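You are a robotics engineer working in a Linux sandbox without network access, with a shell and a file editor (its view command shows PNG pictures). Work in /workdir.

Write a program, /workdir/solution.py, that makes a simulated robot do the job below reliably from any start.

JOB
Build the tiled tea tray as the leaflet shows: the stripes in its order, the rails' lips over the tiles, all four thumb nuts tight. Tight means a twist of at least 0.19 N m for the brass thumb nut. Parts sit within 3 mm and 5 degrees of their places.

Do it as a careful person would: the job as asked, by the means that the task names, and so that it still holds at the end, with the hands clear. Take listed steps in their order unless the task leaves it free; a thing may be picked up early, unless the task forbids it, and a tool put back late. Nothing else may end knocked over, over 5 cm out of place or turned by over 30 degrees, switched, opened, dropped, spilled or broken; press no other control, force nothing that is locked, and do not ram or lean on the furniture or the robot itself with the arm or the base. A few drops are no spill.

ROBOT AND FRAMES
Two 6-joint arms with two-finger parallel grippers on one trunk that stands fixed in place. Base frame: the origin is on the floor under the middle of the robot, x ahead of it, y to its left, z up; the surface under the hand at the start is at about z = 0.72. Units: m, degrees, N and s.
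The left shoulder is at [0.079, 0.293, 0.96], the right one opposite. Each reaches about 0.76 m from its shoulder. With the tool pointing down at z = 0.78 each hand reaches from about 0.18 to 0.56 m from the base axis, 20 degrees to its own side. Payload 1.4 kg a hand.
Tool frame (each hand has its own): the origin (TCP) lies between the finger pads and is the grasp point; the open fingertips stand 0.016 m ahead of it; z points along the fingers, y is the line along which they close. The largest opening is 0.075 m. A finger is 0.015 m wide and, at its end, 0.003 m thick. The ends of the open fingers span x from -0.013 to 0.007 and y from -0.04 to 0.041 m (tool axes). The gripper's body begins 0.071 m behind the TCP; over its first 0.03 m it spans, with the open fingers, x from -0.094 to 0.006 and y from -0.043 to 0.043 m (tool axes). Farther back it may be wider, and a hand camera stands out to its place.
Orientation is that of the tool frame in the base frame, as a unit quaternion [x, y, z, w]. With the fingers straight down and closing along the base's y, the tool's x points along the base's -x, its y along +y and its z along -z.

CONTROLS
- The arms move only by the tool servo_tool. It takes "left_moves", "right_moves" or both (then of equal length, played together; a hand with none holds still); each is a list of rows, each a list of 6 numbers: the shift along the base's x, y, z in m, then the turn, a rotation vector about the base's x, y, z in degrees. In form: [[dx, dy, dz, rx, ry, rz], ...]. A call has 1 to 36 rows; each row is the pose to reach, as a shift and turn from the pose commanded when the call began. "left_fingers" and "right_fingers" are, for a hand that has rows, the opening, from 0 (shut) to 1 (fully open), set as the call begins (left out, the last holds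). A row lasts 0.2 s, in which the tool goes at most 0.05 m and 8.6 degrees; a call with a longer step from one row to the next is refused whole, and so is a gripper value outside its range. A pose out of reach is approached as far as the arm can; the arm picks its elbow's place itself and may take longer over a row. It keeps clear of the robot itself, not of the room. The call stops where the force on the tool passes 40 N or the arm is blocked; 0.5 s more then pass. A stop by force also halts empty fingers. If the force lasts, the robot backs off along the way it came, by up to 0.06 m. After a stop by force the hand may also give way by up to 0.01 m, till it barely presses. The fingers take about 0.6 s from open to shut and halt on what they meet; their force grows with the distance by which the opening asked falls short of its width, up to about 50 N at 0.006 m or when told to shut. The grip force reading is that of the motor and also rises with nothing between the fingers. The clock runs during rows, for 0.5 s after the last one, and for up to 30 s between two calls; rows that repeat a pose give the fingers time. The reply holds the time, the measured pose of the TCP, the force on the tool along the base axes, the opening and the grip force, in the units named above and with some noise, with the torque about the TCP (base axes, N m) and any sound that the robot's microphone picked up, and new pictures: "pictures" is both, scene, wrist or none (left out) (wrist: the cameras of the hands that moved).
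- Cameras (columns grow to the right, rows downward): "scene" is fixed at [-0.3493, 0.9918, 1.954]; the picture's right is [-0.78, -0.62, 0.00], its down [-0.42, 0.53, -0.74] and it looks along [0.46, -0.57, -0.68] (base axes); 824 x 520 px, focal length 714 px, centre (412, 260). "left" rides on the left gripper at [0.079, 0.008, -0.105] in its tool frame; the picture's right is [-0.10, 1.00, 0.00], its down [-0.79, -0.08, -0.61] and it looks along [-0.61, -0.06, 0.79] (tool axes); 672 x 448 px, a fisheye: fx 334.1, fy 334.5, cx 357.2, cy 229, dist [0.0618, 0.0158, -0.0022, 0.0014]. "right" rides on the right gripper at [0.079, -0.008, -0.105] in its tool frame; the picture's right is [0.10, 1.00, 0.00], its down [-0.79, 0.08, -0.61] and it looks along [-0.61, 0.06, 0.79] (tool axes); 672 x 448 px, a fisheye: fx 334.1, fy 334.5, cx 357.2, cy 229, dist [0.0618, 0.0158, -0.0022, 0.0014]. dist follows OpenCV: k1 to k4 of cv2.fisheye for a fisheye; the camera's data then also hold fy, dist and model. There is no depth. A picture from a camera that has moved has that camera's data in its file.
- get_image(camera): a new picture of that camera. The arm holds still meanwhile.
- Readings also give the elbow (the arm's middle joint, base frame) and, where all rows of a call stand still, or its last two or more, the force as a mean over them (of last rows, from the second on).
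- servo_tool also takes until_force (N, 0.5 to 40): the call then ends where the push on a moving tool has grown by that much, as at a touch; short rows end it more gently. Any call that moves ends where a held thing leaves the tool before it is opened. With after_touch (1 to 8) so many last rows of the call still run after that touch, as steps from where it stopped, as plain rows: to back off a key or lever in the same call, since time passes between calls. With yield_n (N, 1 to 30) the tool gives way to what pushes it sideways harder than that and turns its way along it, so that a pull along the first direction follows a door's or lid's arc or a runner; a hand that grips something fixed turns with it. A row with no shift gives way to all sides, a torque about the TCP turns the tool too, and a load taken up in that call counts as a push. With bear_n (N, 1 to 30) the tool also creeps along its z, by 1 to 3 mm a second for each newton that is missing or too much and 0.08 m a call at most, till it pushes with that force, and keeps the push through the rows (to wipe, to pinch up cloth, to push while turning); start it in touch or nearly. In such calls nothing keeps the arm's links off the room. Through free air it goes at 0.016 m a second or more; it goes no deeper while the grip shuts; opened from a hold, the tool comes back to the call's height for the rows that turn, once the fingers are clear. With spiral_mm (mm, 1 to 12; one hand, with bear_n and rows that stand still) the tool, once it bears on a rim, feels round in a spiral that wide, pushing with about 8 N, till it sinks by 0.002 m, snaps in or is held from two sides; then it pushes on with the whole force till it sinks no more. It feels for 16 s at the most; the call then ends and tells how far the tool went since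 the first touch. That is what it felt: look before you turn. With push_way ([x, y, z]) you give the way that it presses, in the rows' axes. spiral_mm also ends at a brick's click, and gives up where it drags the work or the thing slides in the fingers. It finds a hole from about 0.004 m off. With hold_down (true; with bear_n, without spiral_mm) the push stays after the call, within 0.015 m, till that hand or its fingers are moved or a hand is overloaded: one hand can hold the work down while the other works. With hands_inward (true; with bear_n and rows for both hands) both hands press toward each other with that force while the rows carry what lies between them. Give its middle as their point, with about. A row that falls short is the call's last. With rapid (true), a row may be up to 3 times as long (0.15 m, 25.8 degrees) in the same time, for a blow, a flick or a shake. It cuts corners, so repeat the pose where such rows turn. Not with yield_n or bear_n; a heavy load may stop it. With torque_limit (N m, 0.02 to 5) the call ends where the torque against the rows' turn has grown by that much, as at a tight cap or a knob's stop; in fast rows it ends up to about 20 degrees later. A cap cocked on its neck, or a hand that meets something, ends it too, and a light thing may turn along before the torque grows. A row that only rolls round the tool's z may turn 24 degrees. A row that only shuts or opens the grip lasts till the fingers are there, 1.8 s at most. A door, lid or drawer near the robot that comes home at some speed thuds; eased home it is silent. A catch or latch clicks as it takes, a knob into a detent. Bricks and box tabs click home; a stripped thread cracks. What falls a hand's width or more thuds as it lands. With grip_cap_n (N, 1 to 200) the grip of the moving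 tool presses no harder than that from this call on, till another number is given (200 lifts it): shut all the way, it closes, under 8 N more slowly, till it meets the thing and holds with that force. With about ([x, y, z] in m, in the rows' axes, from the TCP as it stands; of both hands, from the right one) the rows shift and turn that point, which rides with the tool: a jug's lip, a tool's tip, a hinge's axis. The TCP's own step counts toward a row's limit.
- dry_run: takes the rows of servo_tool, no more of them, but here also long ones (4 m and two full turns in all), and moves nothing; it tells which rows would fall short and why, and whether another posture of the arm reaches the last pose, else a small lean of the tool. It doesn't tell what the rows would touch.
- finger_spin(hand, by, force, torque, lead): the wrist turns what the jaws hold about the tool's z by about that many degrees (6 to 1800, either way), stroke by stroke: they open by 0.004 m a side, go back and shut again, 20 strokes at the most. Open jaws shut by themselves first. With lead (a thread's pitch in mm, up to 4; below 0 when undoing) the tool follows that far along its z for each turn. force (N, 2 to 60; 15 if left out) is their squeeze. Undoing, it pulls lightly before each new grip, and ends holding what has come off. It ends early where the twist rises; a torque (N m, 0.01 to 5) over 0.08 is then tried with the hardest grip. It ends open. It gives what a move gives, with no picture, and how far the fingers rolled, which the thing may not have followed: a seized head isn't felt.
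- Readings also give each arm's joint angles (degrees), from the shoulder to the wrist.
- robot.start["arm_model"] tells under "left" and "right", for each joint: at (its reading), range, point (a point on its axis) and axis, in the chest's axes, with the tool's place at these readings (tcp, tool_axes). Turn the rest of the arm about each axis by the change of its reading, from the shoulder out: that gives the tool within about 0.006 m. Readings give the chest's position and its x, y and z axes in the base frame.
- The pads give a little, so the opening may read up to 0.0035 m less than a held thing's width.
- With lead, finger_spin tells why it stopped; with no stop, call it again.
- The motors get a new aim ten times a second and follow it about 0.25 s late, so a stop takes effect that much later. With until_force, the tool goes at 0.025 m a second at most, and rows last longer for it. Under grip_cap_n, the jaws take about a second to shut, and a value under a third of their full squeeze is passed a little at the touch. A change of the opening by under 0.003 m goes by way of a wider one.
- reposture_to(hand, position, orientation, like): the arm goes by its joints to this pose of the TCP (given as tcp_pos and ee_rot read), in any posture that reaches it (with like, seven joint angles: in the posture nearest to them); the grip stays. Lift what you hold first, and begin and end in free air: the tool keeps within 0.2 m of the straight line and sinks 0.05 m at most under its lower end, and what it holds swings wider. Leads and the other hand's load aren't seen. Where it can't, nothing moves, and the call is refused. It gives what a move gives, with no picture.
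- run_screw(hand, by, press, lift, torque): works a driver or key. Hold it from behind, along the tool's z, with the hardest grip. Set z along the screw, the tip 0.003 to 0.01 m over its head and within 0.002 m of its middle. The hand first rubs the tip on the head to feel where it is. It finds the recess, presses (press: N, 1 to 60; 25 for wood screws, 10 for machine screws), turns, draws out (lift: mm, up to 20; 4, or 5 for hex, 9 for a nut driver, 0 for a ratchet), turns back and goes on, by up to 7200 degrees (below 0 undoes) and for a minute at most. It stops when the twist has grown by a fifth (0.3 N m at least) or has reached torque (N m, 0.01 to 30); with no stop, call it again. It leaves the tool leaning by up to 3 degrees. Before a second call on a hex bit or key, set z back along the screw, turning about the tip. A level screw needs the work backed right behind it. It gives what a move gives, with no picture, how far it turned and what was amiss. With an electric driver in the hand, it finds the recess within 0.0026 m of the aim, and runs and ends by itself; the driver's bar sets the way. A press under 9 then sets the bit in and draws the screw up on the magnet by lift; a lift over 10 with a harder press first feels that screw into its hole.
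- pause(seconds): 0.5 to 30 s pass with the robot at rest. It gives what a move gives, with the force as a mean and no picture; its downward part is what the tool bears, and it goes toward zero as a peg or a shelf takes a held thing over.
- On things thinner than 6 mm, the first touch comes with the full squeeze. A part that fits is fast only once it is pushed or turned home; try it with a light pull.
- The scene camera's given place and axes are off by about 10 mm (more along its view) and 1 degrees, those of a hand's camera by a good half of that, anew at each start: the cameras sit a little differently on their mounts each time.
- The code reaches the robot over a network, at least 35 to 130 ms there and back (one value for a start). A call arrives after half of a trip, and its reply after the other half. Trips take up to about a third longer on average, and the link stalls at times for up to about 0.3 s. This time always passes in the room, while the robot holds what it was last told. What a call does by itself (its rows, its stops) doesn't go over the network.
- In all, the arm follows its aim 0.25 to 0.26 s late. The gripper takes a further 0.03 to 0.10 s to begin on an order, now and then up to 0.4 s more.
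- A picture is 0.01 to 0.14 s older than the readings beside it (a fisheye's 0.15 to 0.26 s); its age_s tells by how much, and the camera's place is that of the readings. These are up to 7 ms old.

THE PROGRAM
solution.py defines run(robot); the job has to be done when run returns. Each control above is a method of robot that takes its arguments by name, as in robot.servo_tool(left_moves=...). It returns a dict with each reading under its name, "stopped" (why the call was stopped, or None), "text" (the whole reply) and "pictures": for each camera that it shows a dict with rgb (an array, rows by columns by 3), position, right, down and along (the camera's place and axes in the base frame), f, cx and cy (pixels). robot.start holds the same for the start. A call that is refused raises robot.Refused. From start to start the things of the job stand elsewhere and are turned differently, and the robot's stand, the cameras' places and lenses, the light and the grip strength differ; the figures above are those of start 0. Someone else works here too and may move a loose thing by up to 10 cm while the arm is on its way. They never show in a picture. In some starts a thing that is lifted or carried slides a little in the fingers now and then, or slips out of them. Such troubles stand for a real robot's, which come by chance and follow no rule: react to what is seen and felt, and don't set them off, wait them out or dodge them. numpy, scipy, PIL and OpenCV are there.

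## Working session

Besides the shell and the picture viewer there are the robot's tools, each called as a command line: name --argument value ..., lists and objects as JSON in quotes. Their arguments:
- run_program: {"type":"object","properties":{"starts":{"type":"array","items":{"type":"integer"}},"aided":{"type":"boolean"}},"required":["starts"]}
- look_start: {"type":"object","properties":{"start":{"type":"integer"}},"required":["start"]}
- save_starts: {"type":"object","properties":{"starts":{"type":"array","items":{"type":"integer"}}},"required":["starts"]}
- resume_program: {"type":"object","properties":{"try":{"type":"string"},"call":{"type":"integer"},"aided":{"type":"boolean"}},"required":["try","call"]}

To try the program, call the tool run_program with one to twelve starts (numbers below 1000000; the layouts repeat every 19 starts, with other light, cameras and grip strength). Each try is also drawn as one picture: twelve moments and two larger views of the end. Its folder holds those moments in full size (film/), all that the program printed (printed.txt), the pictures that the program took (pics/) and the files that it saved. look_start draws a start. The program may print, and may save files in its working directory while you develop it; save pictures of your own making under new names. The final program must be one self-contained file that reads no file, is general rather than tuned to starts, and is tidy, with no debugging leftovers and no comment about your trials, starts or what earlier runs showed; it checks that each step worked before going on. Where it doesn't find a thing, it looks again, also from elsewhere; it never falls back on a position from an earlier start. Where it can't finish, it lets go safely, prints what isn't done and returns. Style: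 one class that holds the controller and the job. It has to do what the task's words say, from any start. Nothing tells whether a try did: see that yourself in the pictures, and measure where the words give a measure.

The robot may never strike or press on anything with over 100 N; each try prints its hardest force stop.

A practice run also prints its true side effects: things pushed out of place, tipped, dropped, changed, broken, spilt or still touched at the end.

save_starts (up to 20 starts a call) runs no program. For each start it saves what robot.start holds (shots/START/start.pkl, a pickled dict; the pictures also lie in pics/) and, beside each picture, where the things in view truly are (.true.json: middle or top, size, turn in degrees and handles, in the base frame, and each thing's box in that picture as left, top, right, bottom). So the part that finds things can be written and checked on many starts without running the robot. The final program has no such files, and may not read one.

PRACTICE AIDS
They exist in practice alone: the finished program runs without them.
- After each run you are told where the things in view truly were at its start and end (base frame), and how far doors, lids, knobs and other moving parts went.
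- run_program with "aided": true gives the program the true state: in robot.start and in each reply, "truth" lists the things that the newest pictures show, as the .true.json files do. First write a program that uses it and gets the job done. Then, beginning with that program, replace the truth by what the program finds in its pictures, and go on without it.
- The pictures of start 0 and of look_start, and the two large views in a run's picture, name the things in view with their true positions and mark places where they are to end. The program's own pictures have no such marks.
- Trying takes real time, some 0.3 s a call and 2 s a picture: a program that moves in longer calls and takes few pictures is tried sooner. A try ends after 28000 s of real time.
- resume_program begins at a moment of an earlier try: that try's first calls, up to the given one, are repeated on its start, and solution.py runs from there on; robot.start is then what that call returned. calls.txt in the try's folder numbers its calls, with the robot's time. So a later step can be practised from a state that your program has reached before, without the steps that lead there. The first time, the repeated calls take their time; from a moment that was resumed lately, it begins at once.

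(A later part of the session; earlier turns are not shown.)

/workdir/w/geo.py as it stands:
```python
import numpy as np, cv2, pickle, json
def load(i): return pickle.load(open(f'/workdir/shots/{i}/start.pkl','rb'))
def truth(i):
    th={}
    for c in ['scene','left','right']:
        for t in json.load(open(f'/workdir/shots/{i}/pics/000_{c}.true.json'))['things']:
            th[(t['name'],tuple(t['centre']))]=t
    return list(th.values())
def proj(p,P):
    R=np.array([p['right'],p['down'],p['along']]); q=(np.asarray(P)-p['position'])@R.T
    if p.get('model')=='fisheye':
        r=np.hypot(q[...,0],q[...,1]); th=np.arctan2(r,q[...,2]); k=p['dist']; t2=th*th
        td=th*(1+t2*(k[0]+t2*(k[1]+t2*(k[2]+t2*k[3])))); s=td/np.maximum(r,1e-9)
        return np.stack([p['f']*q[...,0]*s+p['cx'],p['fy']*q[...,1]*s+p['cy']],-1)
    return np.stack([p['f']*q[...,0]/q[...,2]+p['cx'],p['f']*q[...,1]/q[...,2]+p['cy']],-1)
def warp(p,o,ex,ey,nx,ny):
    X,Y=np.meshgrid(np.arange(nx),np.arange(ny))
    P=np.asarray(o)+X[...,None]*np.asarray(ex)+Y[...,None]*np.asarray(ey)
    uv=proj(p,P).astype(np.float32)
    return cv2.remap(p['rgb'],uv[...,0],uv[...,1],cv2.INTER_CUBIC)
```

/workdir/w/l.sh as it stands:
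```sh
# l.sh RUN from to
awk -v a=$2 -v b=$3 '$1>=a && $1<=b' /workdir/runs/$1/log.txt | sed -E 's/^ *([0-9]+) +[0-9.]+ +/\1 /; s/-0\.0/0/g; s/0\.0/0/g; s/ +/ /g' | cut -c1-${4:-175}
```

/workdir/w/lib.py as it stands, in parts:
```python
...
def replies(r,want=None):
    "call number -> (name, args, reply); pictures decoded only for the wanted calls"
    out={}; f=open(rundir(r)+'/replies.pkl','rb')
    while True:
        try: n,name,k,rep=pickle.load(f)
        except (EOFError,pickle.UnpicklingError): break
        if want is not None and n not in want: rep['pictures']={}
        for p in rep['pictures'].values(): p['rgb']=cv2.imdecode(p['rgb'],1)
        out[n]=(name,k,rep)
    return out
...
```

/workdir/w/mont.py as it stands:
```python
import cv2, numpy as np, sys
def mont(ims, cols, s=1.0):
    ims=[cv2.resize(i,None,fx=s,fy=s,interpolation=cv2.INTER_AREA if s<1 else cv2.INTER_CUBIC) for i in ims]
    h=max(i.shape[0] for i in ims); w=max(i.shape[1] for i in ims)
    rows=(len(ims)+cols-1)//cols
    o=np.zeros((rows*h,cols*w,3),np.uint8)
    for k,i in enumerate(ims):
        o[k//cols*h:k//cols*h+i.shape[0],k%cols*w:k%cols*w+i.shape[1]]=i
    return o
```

View /workdir/w/a.png

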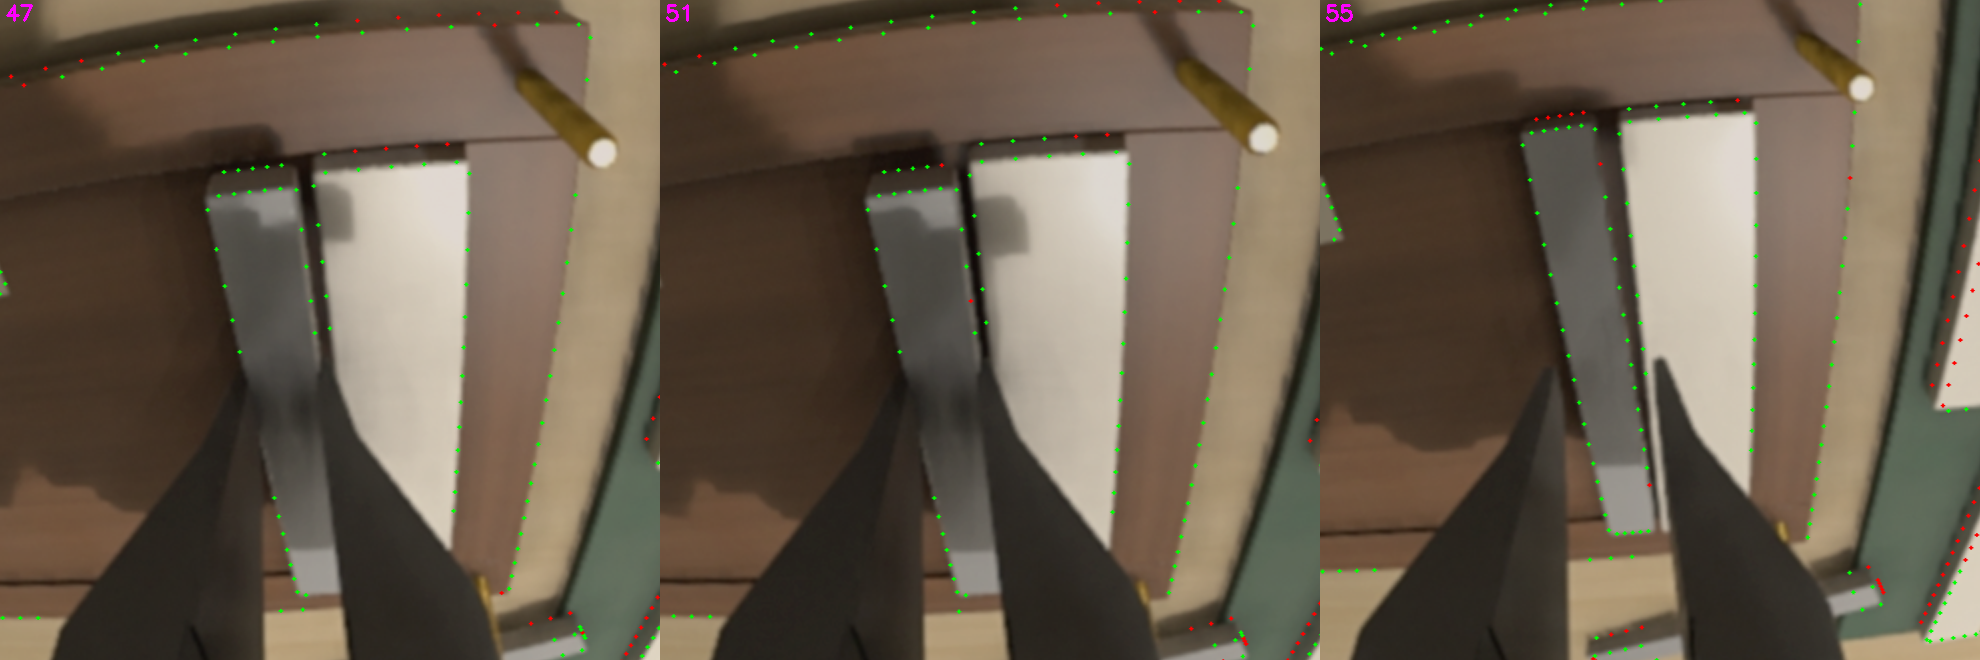

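```bash
cd /workdir; bash w/l.sh 012_start63 221 248 190; cat > /tmp/a.py <<'EOF'
import sys; sys.path.insert(0,'/workdir/w')
from lib import *
R=replies('012_start63',[])
for n in range(223,250):
    T=R[n][2].get('truth')
    if not T or not R[n][1].get('pictures'): continue
    print(n,[(t['name'][:12],t['centre'],t['yaw'],t['tilt']) for t in T if -.16<t['centre'][1]<-.11 and t['centre'][0]<.4 or 'board' in t['name']])
EOF
python /tmp/a.py
```

```text
221 . l [515.4 71.2 749.5 43.1] lag [-0.1 0.8 -4.6 0.2 0.5 0.2] F [10 -4.6 -3.6] Mz 01 G 53 gap 14.7 
222 . l [329.1 -131.6 775.0 -5.2] lag [2.1 -0.9 -0.3 -0.1 -0.5 0.1] F [-6.6 11.0 -0.1] Mz 04 G 53 gap 14.7 PIC 
222 look [0.8 2.7 -1.8 0.3 0 0.1] fix [0.8 2.7 -1.8 0.3 0 0.1] share 0.76 held 0.62 [-55.1 -0.3 20.8] [0 -14.3 0.2]
223 . l [324.8 -134.7 760.5 -5.1] lag [-1.0 -0.8 -0.8 0.2 -0.4 0.1] F [-1.0 0.1 0] Mz 04 G 53 gap 14.7 PIC 
223 look [-0.4 -0.7 0.7 -0.2 0.1 -0.1] fix [0.4 2.0 -1.1 0.1 0.1 0] share 0.72 held 0.50 [-54.4 -0.4 21.5] [0 -12.8 0]
223 line_up [-3.9 -3.5 0.7 0 -1.7 0.1]
224 . l [329.8 -133.7 760.9 -4.9] lag [0.3 -2.6 -0.9 0.1 -0.2 0.3] F [4.9 -8.2 0.8] Mz 04 G 53 gap 14.7 PIC 
224 firm [0.4 -0.7 1.3 -0.1 -0.4 0] fix [0.9 1.3 0.2 0 -0.3 0] share 0.66 held 0.55 [-54.7 -0.1 21.9] [0 -13.7 0.1]
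224 line_up [1.3 -3.3 0.4 -0.2 0.1 0]
225 . l [329.7 -132.2 762.5 -5.0] lag [1.2 -3.7 1.1 -0.4 -0.3 0.2] F [-5.5 9.1 1.3] Mz 02 G 53 gap 14.7 PIC 
225 firm [2.4 0.9 -3.0 -0.1 0.3 -0.3] fix [3.2 2.2 -2.8 -0.1 -0.1 -0.3] share 0.38 held 0.53 [-54.7 0 22.5] [0 -11.6 0.1]
225 line_up [4.3 -1.6 0.7 -0.6 -1.9 -0.4]
226 . l [325.7 -129.6 761.4 -5.1] lag [0.1 -2.0 -1.1 -0.1 -0.2 -0.1] F [2.5 -5.0 0.3] Mz 05 G 53 gap 14.7 PIC 
226 firm [-3.6 -0.5 3.0 0.2 -0.2 0.3] fix [-0.4 1.8 0.2 0.1 -0.2 0] share 0.73 held 0.50 [-55.4 -0.3 23.3] [0.1 -11.7 0.4]
226 line_up [-3.1 1.2 -0.7 0.4 -0.3 -0.4]
227 . l [326.8 -128.8 761.2 -4.9] lag [-1.4 0 -1.9 0.5 0.1 -0.2] F [3.9 -9.0 -3.2] Mz 09 G 53 gap 14.7 PIC 
227 firm [2.2 -1.0 1.1 -0.3 -0.4 0.1] fix [1.8 0.8 1.3 -0.1 -0.7 0.1] share 0.59 held 0.49 [-55.6 -0.2 23.0] [0 -11.8 0.3]
227 line_up [0.3 1.5 0.3 0.4 -0.1 0.1]
228 . l [328.5 -131.6 761.2 -4.8] lag [0.5 -1.8 -1.8 0.1 -0.3 -0.1] F [4.7 -7.6 -0.3] Mz 02 G 53 gap 14.7 PIC 
228 firm [-4.5 2.6 -2.7 0.3 0.8 -0.1] fix [-2.7 3.3 -1.4 0.2 0.1 0] share 0.66 held 0.51 [-55.1 -0.3 23.2] [0 -11.4 0.2]
228 line_up [-2.9 1.2 -2.5 0.1 0 0.1]
229 . l [331.0 -132.8 764.8 -4.6] lag [0.6 -2.1 -0.1 -0.2 -0.4 0.1] F [2.2 -3.9 -0.2] Mz 06 G 53 gap 14.7 PIC 
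229 firm [2.3 -0.6 2.8 -0.2 -0.7 0.1] fix [-0.4 2.7 1.4 0 -0.6 0.1] share 0.68 held 0.53 [-55.6 -0.2 23.3] [0 -11.5 0.2]
230 . l [330.7 -132.1 764.3 -4.5] lag [0.3 -1.4 -0.6 -0.4 0 0.2] F [-1.4 0.5 -0.3] Mz 02 G 0 gap 22.2 
231 . l [329.9 -129.4 791.8 -4.4] lag [1.3 -1.6 1.5 -0.3 -0.3 0.1] F [-4.9 7.7 -0.2] Mz 00 G 0 gap 22.2 PIC 
231 board slid [4.4 -0.9 0 0 0 0.2]
231 look [0 -1.9 -2.1 0.3 1.5 -0.1] fix [-0.7 0.9 -0.8 0.3 0.9 0] share 0.59 focus 0.78 [384.4 -150.5 730 -0.2] tilt 00
231 TILE 11 merit 0.78 [-2.0 -2.0 0 0 0 0.3]
232 . l [243.6 475.5 939.0 38.4] lag [0.4 1.1 -2.0 0.3 -0.2 0.2] F [-2.6 -1.9 -0.3] Mz 00 G 0 gap 22.2 
233 . r [375.3 -135.4 828.3 -8.1] lag [-1.1 2.2 -0.6 0.2 0.1 0] F [-1.6 -0.8 0.3] Mz 02 G 40 gap 0 PIC 
233 look [4.3 -1.6 -1.1 0.1 -0.2 0.3] fix [4.3 -1.6 -1.1 0.1 -0.2 0.3] share 0.77
234 . r [364.9 -139.0 829.3 60.8] lag [-0.2 0.7 -0.8 0 -0.4 -0.3] F [-0.9 -1.0 -0.2] Mz 01 G 41 gap 0 PIC 
234 board slid [-4.7 2.1 0 0 0 0]
234 look [-3.5 1.0 0.5 -0.1 0.1 -0.2] fix [0.8 -0.6 -0.7 0 -0.1 0] share 0.68
234 INSPECT tile-black 0.77 [-3.7 2.2 1.6 -3.6 1.0 0.5]
234 PUSH tile-black right [309.2 -143.9 742.8] [1.0 0 0] 3.00 cost 00
235 . r [288.7 -139.2 765.4 91.5] lag [0.3 2.3 -1.2 0.3 -0.2 -0.2] F [0.1 -1.9 2.6] Mz 04 G 40 gap 0 PIC 
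235 look [0 0.5 2.0 0.1 0.4 0] fix [0.9 -0.1 1.1 0.1 0.3 0] share 0.80 focus 0.80 [379.6 -142.8 730 -0.9] tilt 00
236 . r [288.2 -139.3 747.5 90.7] lag [-0.3 0.9 2.4 -0.5 -0.3 -0.1] F [1.8 2.6 11.7] Mz 04 G 42 gap 0 
237 . r [288.8 -140.1 747.2 90.4] lag [0.1 0.9 4.0 -0.3 -0.1 -0.4] F [-3.3 2.3 17.9] Mz 03 G 41 gap 0 
238 . r [289.7 -140.2 747.6 90] lag [-7.2 -0.2 2.6 -0.5 1.6 -0.7] F [-4.7 2.3 16.6] Mz 02 G 41 gap 0 
239 . r [290 -140.6 747.4 89.8] lag [-12.7 -0.5 4.2 -0.3 2.8 -1.4] F [-7.2 3.2 20.1] Mz 01 G 41 gap 0 
240 . r [290.3 -139.0 759.8 90.6] lag [-0.8 1.2 -1.3 0.3 0.2 -0.2] F [0.6 -0.4 -2.4] Mz 04 G 41 gap 0 
241 . r [372.1 -135.5 828.5 -7.7] lag [-0.5 0.6 -0.5 0.2 -0.2 0] F [-2.2 -1.5 0.6] Mz 01 G 40 gap 0 PIC 
241 look [-0.1 1.0 -0.4 0.1 0 0.4] fix [-0.1 1.0 -0.4 0.1 0 0.4] share 0.76
242 . r [366.3 -140.9 829.0 61.1] lag [0.7 -0.2 -0.3 -0.3 -0.5 -0.5] F [-1.2 -1.6 0.2] Mz 02 G 41 gap 0 PIC 
242 look [0.8 -1.6 -0.2 0.1 -0.1 -0.3] fix [0.7 -0.7 -0.6 0.2 -0.2 0] share 0.65
242 INSPECT tile-black 0.77 [-3.9 2.7 1.0 -2.9 0.6 0.3]
242 STEP 12 the check of the tiles
243 . r [257.0 -472.1 950.1 -40.4] lag [0.9 -1.3 -0.9 -0.3 0 -0.4] F [-1.9 0.7 -0.6] Mz 04 G 41 gap 0 
244 . l [373.2 64.7 824.2 -75.4] lag [1.6 1.6 -1.3 0.1 0.1 0.1] F [-2.4 1.5 1.0] Mz 03 G 41 gap 0 PIC 
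244 look [0.1 1.3 0.6 -0.1 0.5 0.3] fix [0.1 1.3 0.6 -0.1 0.5 0.3] share 0.76
245 . l [379.9 61.1 824.7 -6.8] lag [1.1 -0.3 -0.4 -0.1 0.1 -0.1] F [-2.5 1.0 1.0] Mz 00 G 41 gap 0 PIC 
245 look [-1.7 -0.9 0.3 0 -0.4 -0.2] fix [-1.5 0.4 0.8 -0.1 0.1 0] share 0.78
246 . l [242.5 476.9 943.0 37.9] lag [-3.6 2.6 -1.1 0.2 0.3 0] F [-0.5 -0.4 0.2] Mz 00 G 41 gap 0 
247 . r [372.5 -74.6 825.1 0.7] lag [0.6 0.3 -4.2 0.2 0.2 0.1] F [-2.1 -1.4 0.6] Mz 01 G 41 gap 0 PIC 
247 look [0.1 0 -0.2 0.3 0.2 0.4] fix [0.1 0 -0.2 0.3 0.2 0.4] share 0.79
248 . r [364.8 -79.6 827.1 69.5] lag [-0.4 -0.1 -2.3 -0.3 -0.4 -0.3] F [1.7 0.7 -1.3] Mz 03 G 41 gap 0 PIC 
248 look [1.1 -1.0 -0.3 -0.2 0 -0.4] fix [1.3 -1.1 -0.5 0.1 0.2 0.1] share 0.76
248 INSPECT tile-white 0.91 [0.6 1.1 -0.3 -0.4 -0.2 0.1]
248 INSPECT tile-white 0.89 [0.9 1.0 -0.2 -0.9 -0.1 0.2]
248 INSPECT tile-grey 0.80 [-0.7 1.3 0.1 2.6 0.1 0.7]
248 INSPECT tile-beige 0.89 [0 1.8 -0.2 -0.7 0 0.1]
248 INSPECT tile-black 0.69 [-4.5 2.7 1.2 -3.6 0.6 0.3]
248 INSPECT tile-grey 0.82 [0.8 1.7 -0.1 -0.1 0.1 0.2]
248 INSPECT tile-grey 0.85 [0.8 3.4 0.1 0.4 -0.1 0.1]
248 INSPECT tile-white 0.85 [0.8 2.5 -0.1 -1.1 -0.1 0.1]
248 INSPECT tile-black 0.81 [-0.5 1.5 -0.2 0.5 0.1 0.2]
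248 INSPECT tile-black 0.76 [-0.5 2.3 -0.1 1.0 0.1 0.2]
248 INSPECT tile-beige 0.78 [0.6 1.6 -0.1 0.2 0.2 0.2]
248 INSPECT tile-white 0.84 [0.6 2.2 0 -0.8 0.1 0.4]
248 PUSH tile-black right [308.4 -143.1 742.0] [1.0 0 0] 3.00 cost 00
223 [('walnut base ', [0.37, -0.01, 0.746], -90.0, 0), ('wide white t', [0.37, -0.118, 0.735], -90.0, 0), ('narrow black', [0.366, -0.145, 0.741], 90.0, 3)]
224 [('walnut base ', [0.37, -0.01, 0.746], -90.0, 0), ('wide white t', [0.37, -0.118, 0.735], -90.0, 0), ('narrow black', [0.37, -0.145, 0.742], 90.0, 4)]
225 [('walnut base ', [0.37, -0.01, 0.746], -90.0, 0), ('wide white t', [0.37, -0.117, 0.735], -91.0, 0), ('narrow black', [0.369, -0.143, 0.744], 90.0, 2)]
226 [('walnut base ', [0.37, -0.01, 0.746], -90.0, 0), ('wide white t', [0.37, -0.116, 0.735], -90.0, 0), ('narrow black', [0.365, -0.139, 0.74], 90.0, 4)]
227 [('walnut base ', [0.37, -0.01, 0.746], -90.0, 0), ('wide white t', [0.37, -0.116, 0.735], -90.0, 0), ('narrow black', [0.367, -0.139, 0.742], 90.0, 4)]
228 [('walnut base ', [0.37, -0.01, 0.746], -90.0, 0), ('wide white t', [0.37, -0.116, 0.735], -90.0, 0), ('narrow black', [0.366, -0.139, 0.739], 90.0, 4)]
229 [('walnut base ', [0.37, -0.01, 0.746], -90.0, 0), ('wide white t', [0.37, -0.115, 0.735], -90.0, 0), ('narrow black', [0.368, -0.138, 0.743], 90.0, 4)]
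231 [('walnut base ', [0.37, -0.01, 0.746], -90.0, 0), ('wide white t', [0.37, -0.115, 0.735], -90.0, 0), ('narrow black', [0.366, -0.138, 0.737], 90.0, 1)]
233 [('walnut base ', [0.37, -0.01, 0.746], -90.0, 0), ('wide white t', [0.37, -0.115, 0.735], -90.0, 0), ('narrow black', [0.366, -0.138, 0.737], 90.0, 1)]
234 [('walnut base ', [0.37, -0.01, 0.746], -90.0, 0), ('wide white t', [0.37, -0.115, 0.735], -90.0, 0), ('narrow black', [0.366, -0.138, 0.737], 90.0, 1)]
235 [('walnut base ', [0.37, -0.01, 0.746], -90.0, 0), ('wide white t', [0.37, -0.115, 0.735], -90.0, 0), ('narrow black', [0.366, -0.138, 0.737], 90.0, 1)]
241 [('walnut base ', [0.37, -0.01, 0.746], -90.0, 0), ('wide white t', [0.37, -0.115, 0.735], -90.0, 0), ('narrow black', [0.366, -0.138, 0.737], 90.0, 1)]
242 [('walnut base ', [0.37, -0.01, 0.746], -90.0, 0), ('wide white t', [0.37, -0.115, 0.735], -90.0, 0), ('narrow black', [0.366, -0.138, 0.737], 90.0, 1)]
244 [('walnut base ', [0.37, -0.01, 0.746], -90.0, 0), ('wide white t', [0.37, -0.115, 0.735], -90.0, 0), ('narrow black', [0.366, -0.138, 0.737], 90.0, 1)]
245 [('walnut base ', [0.37, -0.01, 0.746], -90.0, 0), ('wide white t', [0.37, -0.115, 0.735], -90.0, 0), ('narrow black', [0.366, -0.138, 0.737], 90.0, 1)]
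247 [('walnut base ', [0.37, -0.01, 0.746], -90.0, 0), ('wide white t', [0.37, -0.115, 0.735], -90.0, 0), ('narrow black', [0.366, -0.138, 0.737], 90.0, 1)]
248 [('walnut base ', [0.37, -0.01, 0.746], -90.0, 0), ('wide white t', [0.37, -0.115, 0.735], -90.0, 0), ('narrow black', [0.366, -0.138, 0.737], 90.0, 1)]
249 [('walnut base ', [0.37, -0.01, 0.746], -90.0, 0), ('wide white t', [0.37, -0.115, 0.735], -90.0, 0), ('narrow black', [0.366, -0.138, 0.737], 90.0, 1)]
```

```bash
cd /workdir; python w/v.py 012_start63 225 226 228 231 -s 1.4 -c 2
```

```text
(no output)
```

View /workdir/w/a.png

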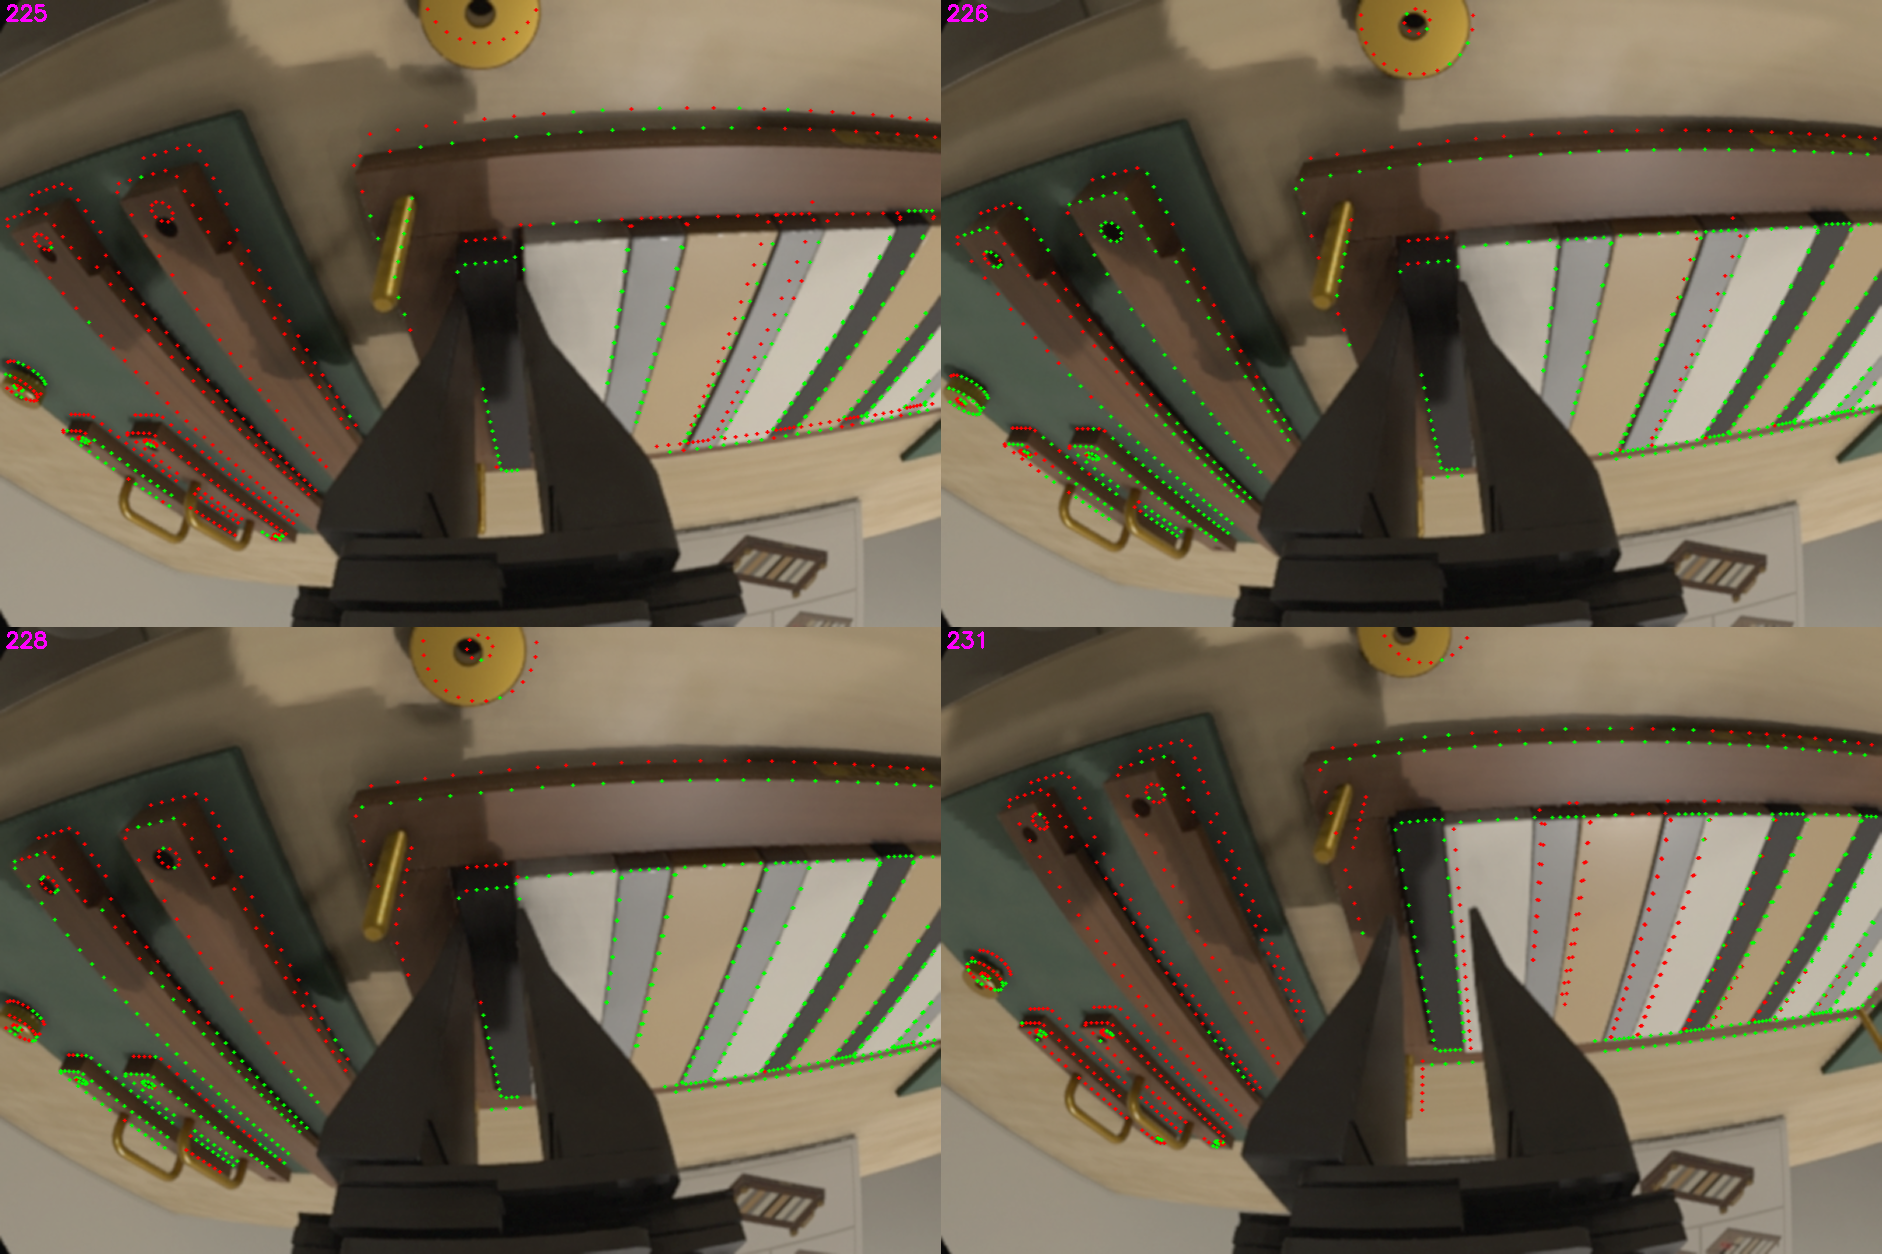

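```bash
cd /workdir; bash w/l.sh 012_start59 131 160 200 | grep -v "^1[3-6][0-9] look.*share [0-9.]*$"; echo; bash w/l.sh 012_start61 177 187 200
```

```text
131 . r [508.9 -93.1 846.1 64.8] lag [1.9 0.1 0.9 0 -0.2 -0.1] F [-5.1 -1.3 -0.6] Mz 03 G 42 gap 0 PIC 
131 INSPECT bar 0.56 [-1.1 -0.8 0.1 -0.3 0 -0.1]
131 STEP 18 nut 2
131 PLAN nut [306.2 -293.8 722.9 1.3] right cost 0.72 off 00 rot [0 0 0] spot [391.9 53.7 730 -85.6]
132 . r [294.0 -303.2 768.0 6.3] lag [0 -1.1 -0.8 -0.2 0.1 0.2] F [0 -0.3 1.3] Mz 02 G 0 gap 37.0 PIC 
132 look [1.1 0.9 -1.0 -0.1 0.2 -0.2] fix [1.1 0.9 -1.0 -0.1 0.2 -0.2] share 0.53 focus 0.54 [306.1 -292.9 725.5 1.8] tilt 29.06
132 PLAN nut [306.1 -292.9 725.5 1.8] left cost 3.74 off -8.48 rot [-6.8 -32.0 2.0] spot [426.8 56.3 730 -85.6]
133 . r [242.3 -492.7 951.0 -36.9] lag [-1.6 0.5 -0.8 -0.1 0.1 0.1] F [0.4 0.2 0.4] Mz 01 G 0 gap 37.0 
134 . l [289.0 -291.1 772.7 -87.6] lag [-1.5 -2.0 1.8 -0.2 0.3 0.2] F [-0.2 2.0 0.5] Mz 02 G 0 gap 36.9 PIC 
134 look [-1.1 1.2 -2.0 0 0.4 0] fix [-1.1 1.2 -2.0 0 0.4 0] share 0.40 focus 0.33 [305.6 -291.6 718.5 3.0] tilt 14.31
134 TROUBLE the nut is not where it was
135 . l [289.6 -290.9 771.9 -87.6] lag [-0.9 -1.8 1.0 -0.2 0.3 0.2] F [0 -2.5 0.1] Mz 03 G 0 gap 44.8 
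136 . l [290.2 -290.3 824.7 -87.6] lag [-0.2 -0.7 -2.5 0 0 0] F [-0.3 -0.2 -2.3] Mz 01 G 0 gap 44.8 
137 . l [273.1 467.6 949.6 41.7] lag [0.7 0.7 0.4 0 -0.1 0.2] F [-3.4 -2.9 -2.6] Mz 04 G 0 gap 44.8 
138 . r [284.2 -291.0 851.2 -23.4] lag [0.1 -1.3 -0.2 -0.1 0.1 0] F [0.1 0.9 0.1] Mz 00 G 44 gap 0.2 PIC 
139 . r [285.7 -305.9 851.9 36.4] lag [1.7 0.7 0 0 -0.3 -0.4] F [2.6 0.9 -0.3] Mz 03 G 44 gap 0.2 PIC 
139 scan [305.6 -291.6 720] missing []
139 PLAN nut [301.7 -345.5 725.2 2.6] right cost 0.70 off 00 rot [0 0 0] spot [391.9 53.7 730 -85.6]
140 . r [289.1 -348.5 772.3 7.0] lag [0.6 -0.1 0.5 0.1 -0.1 0] F [-1.2 -1.0 0.4] Mz 00 G 0 gap 36.9 PIC 
140 look [2.0 0.2 -2.4 0.1 0.2 0] fix [2.2 0.5 -2.1 0 0.2 -0.1] share 0.51 focus 0.49 [299.7 -345.3 726.1 2.8] tilt 20.87
141 . r [286.8 -349.2 765.4 7.0] lag [0 0 0 0 0 0] F [1.4 1.4 -1.2] Mz 05 G 0 gap 36.9 OOR 
142 . r [286.6 -349.2 765.4 6.8] lag [0 0 0 0 0 0] F [1.1 1.3 0] Mz 00 G 0 gap 36.9 OOR 
143 . r [286.6 -349.2 765.4 6.8] lag [0 0 0 0 0 0] F [-0.5 0.4 1.1] Mz 04 G 0 gap 36.9 OOR 
144 . r [286.6 -349.2 765.4 6.8] lag [0 0 0 0 0 0] F [1.5 1.7 0.4] Mz 02 G 0 gap 36.9 OOR 
145 . r [286.6 -349.1 765.4 7.0] lag [0 0.1 0 0 -0.1 0.1] F [0 0.1 -0.9] Mz 02 G 44 gap 0 
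145 gripped nut gap 00 of 25.60
145 TROUBLE the fingers missed the nut
146 . r [286.6 -349.0 765.3 7.0] lag [0 0.2 -0.1 0 -0.1 0.1] F [0.6 -0.2 -0.5] Mz 01 G 0 gap 7.7 
147 . r [287.0 -347.7 827.4 7.3] lag [0 1.4 -0.9 0.1 0 0.3] F [1.6 0 -0.8] Mz 04 G 0 gap 7.7 
148 . r [276.7 -341.7 854.3 -35.7] lag [0.7 0.7 0.8 -0.4 -0.1 0] F [1.0 0.6 0] Mz 01 G 44 gap 0 PIC 
149 . r [274.2 -357.6 853.8 24.2] lag [-0.1 1.1 0.9 -0.3 -0.3 0] F [1.0 -0.3 0.5] Mz 01 G 44 gap 0 PIC 
149 scan [299.7 -345.3 720] missing []
149 PLAN nut [300.8 -342.3 720.5 0] right cost 0.19 off -2.23 rot [0 -8.0 0] spot [426.8 56.3 730 -85.6]
150 . r [286.8 -350.9 767.7 -9.7] lag [-0.5 1.5 1.2 0.1 -0.1 0.4] F [-0.3 0.6 2.2] Mz 01 G 0 gap 36.9 PIC 
150 look [1.0 -0.4 -0.9 0 0.2 0] fix [1.6 -0.3 -0.9 0 0.1 -0.1] share 0.51 focus 0.71 [304.5 -343.7 726.1 2.8] tilt 32.02
150 TROUBLE the nut is out of reach
151 . r [286.9 -350.9 767.7 -9.7] lag [-0.4 1.5 1.2 0.1 -0.1 0.4] F [-0.4 -0.2 0.9] Mz 04 G 0 gap 45.1 
152 . r [287.5 -350.3 825.5 -9.7] lag [0.2 0.5 0.9 0 0.1 0] F [-0.2 0.6 -1.7] Mz 01 G 0 gap 45.1 
152 PLAN nut [306.9 -293.8 723.6 0.3] right cost 3.04 off 00 rot [7.0 0 0] spot [426.8 56.3 730 -85.6]
153 . r [292.6 -301.3 774.7 36.9] lag [0.1 2.0 2.1 -0.1 0.1 0.1] F [-1.8 -0.8 1.2] Mz 01 G 0 gap 37.1 PIC 
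153 look [-2.0 0 0.8 -0.1 0 -0.1] fix [-0.3 -0.3 0 -0.1 0.1 -0.2] share 0.63 focus 0.51 [307.0 -292.7 723.7 0.3] tilt 207
154 . r [294.1 -302.0 746.9 37.2] lag [-0.4 0.7 1.2 -0.1 -0.1 0.1] F [0.4 0 1.5] Mz 03 G 0 gap 37.1 
155 . r [293.9 -302.0 745.7 37.1] lag [-1.0 1.2 0.9 -0.1 0 0.1] F [-1.0 0 1.6] Mz 01 G 0 gap 37.1 
156 . r [294.7 -301.4 745.6 37.2] lag [-0.2 1.8 0.8 -0.1 0 0.2] F [-2.0 0.3 0.9] Mz 00 G 57 gap 25.6 
156 gripped nut gap 25.60 of 25.60
157 . r [293.6 -299.4 760.2 37.3] lag [-1.1 2.0 -0.4 0.1 0 0.1] F [0.8 -1.3 -1.9] Mz 03 G 58 gap 25.6 
158 . r [424.6 51.2 773.6 9.2] lag [-0.4 1.0 2.3 -0.3 -0.2 0.3] F [1.8 2.8 0] Mz 01 G 57 gap 25.6 PIC 
158 look [-0.3 -0.3 -0.6 -0.2 0.3 0.1] fix [-0.3 -0.3 -0.6 -0.2 0.3 0.1] share 0.79 held 0.51 [5.9 -1.2 20.5] [10.5 16.2 28.9]
158 TROUBLE a place is out of the right hand's reach
159 . r [424.6 51.2 773.5 9.2] lag [-0.4 1.0 2.2 -0.3 -0.2 0.3] F [2.8 2.1 0.7] Mz 03 G 57 gap 25.6 
160 . r [421.2 47.6 832.9 9.2] lag [0 0.9 -1.1 -0.1 0 0] F [0.7 0 -2.1] Mz 01 G 57 gap 25.6 
160 TROUBLE there is no room to put the nut down
160 Traceback (most recent call last):

177 . r [429.2 -88.7 848.8 58.1] lag [0.4 0 -0.2 0.1 0.2 -0.1] F [2.3 1.3 -1.2] Mz 02 G 44 gap 0.1 PIC 
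177 look [-1.0 -3.8 0.5 0.2 -0.1 -0.4] fix [-1.5 -2.2 0 0.2 -0.1 -0.2] share 0.65
177 INSPECT bar 0.62 [-1.0 0 -0.1 -0.3 0 -0.1]
177 STEP 18 nut 2
177 PLAN nut [233.9 -299.1 723.8 0.4] right cost 1.31 off 00 rot [0 0 0] spot [362.9 35.2 730 -90.7]
178 . r [243.7 -293.0 773.4 -2.4] lag [0.8 0.2 1.8 0.4 -0.1 0.1] F [-0.3 0.9 1.0] Mz 02 G 0 gap 37.0 PIC 
178 look [-0.4 1.4 0 0.1 0 -0.1] fix [-0.4 1.4 0 0.1 0 -0.1] share 0.73 focus 0.59 [233.6 -300.4 723.7 0.4] tilt 1.83
179 . r [243.0 -293.6 762.5 -2.4] lag [0 0 0 0 0 0] F [-0.6 0.5 1.8] Mz 02 G 0 gap 37.0 OOR 
180 . r [242.9 -293.6 762.5 -2.4] lag [0 0 0 0 0 0] F [0.4 1.6 2.0] Mz 02 G 0 gap 37.0 OOR 
181 . r [242.9 -293.6 762.5 -2.4] lag [0 0 0 0 0 0] F [-0.5 1.0 1.3] Mz 01 G 0 gap 37.0 OOR 
182 . r [242.9 -293.6 762.5 -2.4] lag [0 0 0 0 0 0] F [0.1 0 1.2] Mz 01 G 0 gap 37.0 OOR 
183 . r [242.6 -294.6 761.9 -2.5] lag [-0.3 -1.0 -0.6 0.1 0.1 -0.1] F [-0.2 0.3 -0.6] Mz 03 G 46 gap 0 
183 gripped nut gap 00 of 25.60
183 TROUBLE the fingers missed the nut
184 . r [242.5 -294.6 761.9 -2.5] lag [-0.4 -1.0 -0.6 0.1 0.1 -0.1] F [-0.4 0.8 -0.2] Mz 00 G 0 gap 8.1 
185 . r [243.5 -295.8 823.5 -2.5] lag [-0.4 -1.0 -1.5 0 -0.1 0] F [1.4 0.4 -0.9] Mz 02 G 0 gap 8.1 
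186 . r [246.9 -278.8 847.4 -33.5] lag [-0.2 -0.7 -0.7 0.3 0 0.2] F [0 -1.0 -0.6] Mz 04 G 45 gap 0 PIC 
186 look [0 -1.0 -0.4 0.1 -0.1 0] fix [-0.3 0.3 -0.3 0.2 0 -0.1] share 0.88
187 . r [243.9 -282.6 846.3 -17.8] lag [0 0 0 0 0 0] F [0.8 -0.3 0.2] Mz 02 G 45 gap 0 OOR PIC 
187 look [0.3 -0.6 0 0 0.1 0.1] fix [-0.1 -0.3 -0.3 0.2 0.1 0] share 0.88
187 scan [233.6 -300.4 720] missing []
187 TROUBLE the nut is out of reach
```

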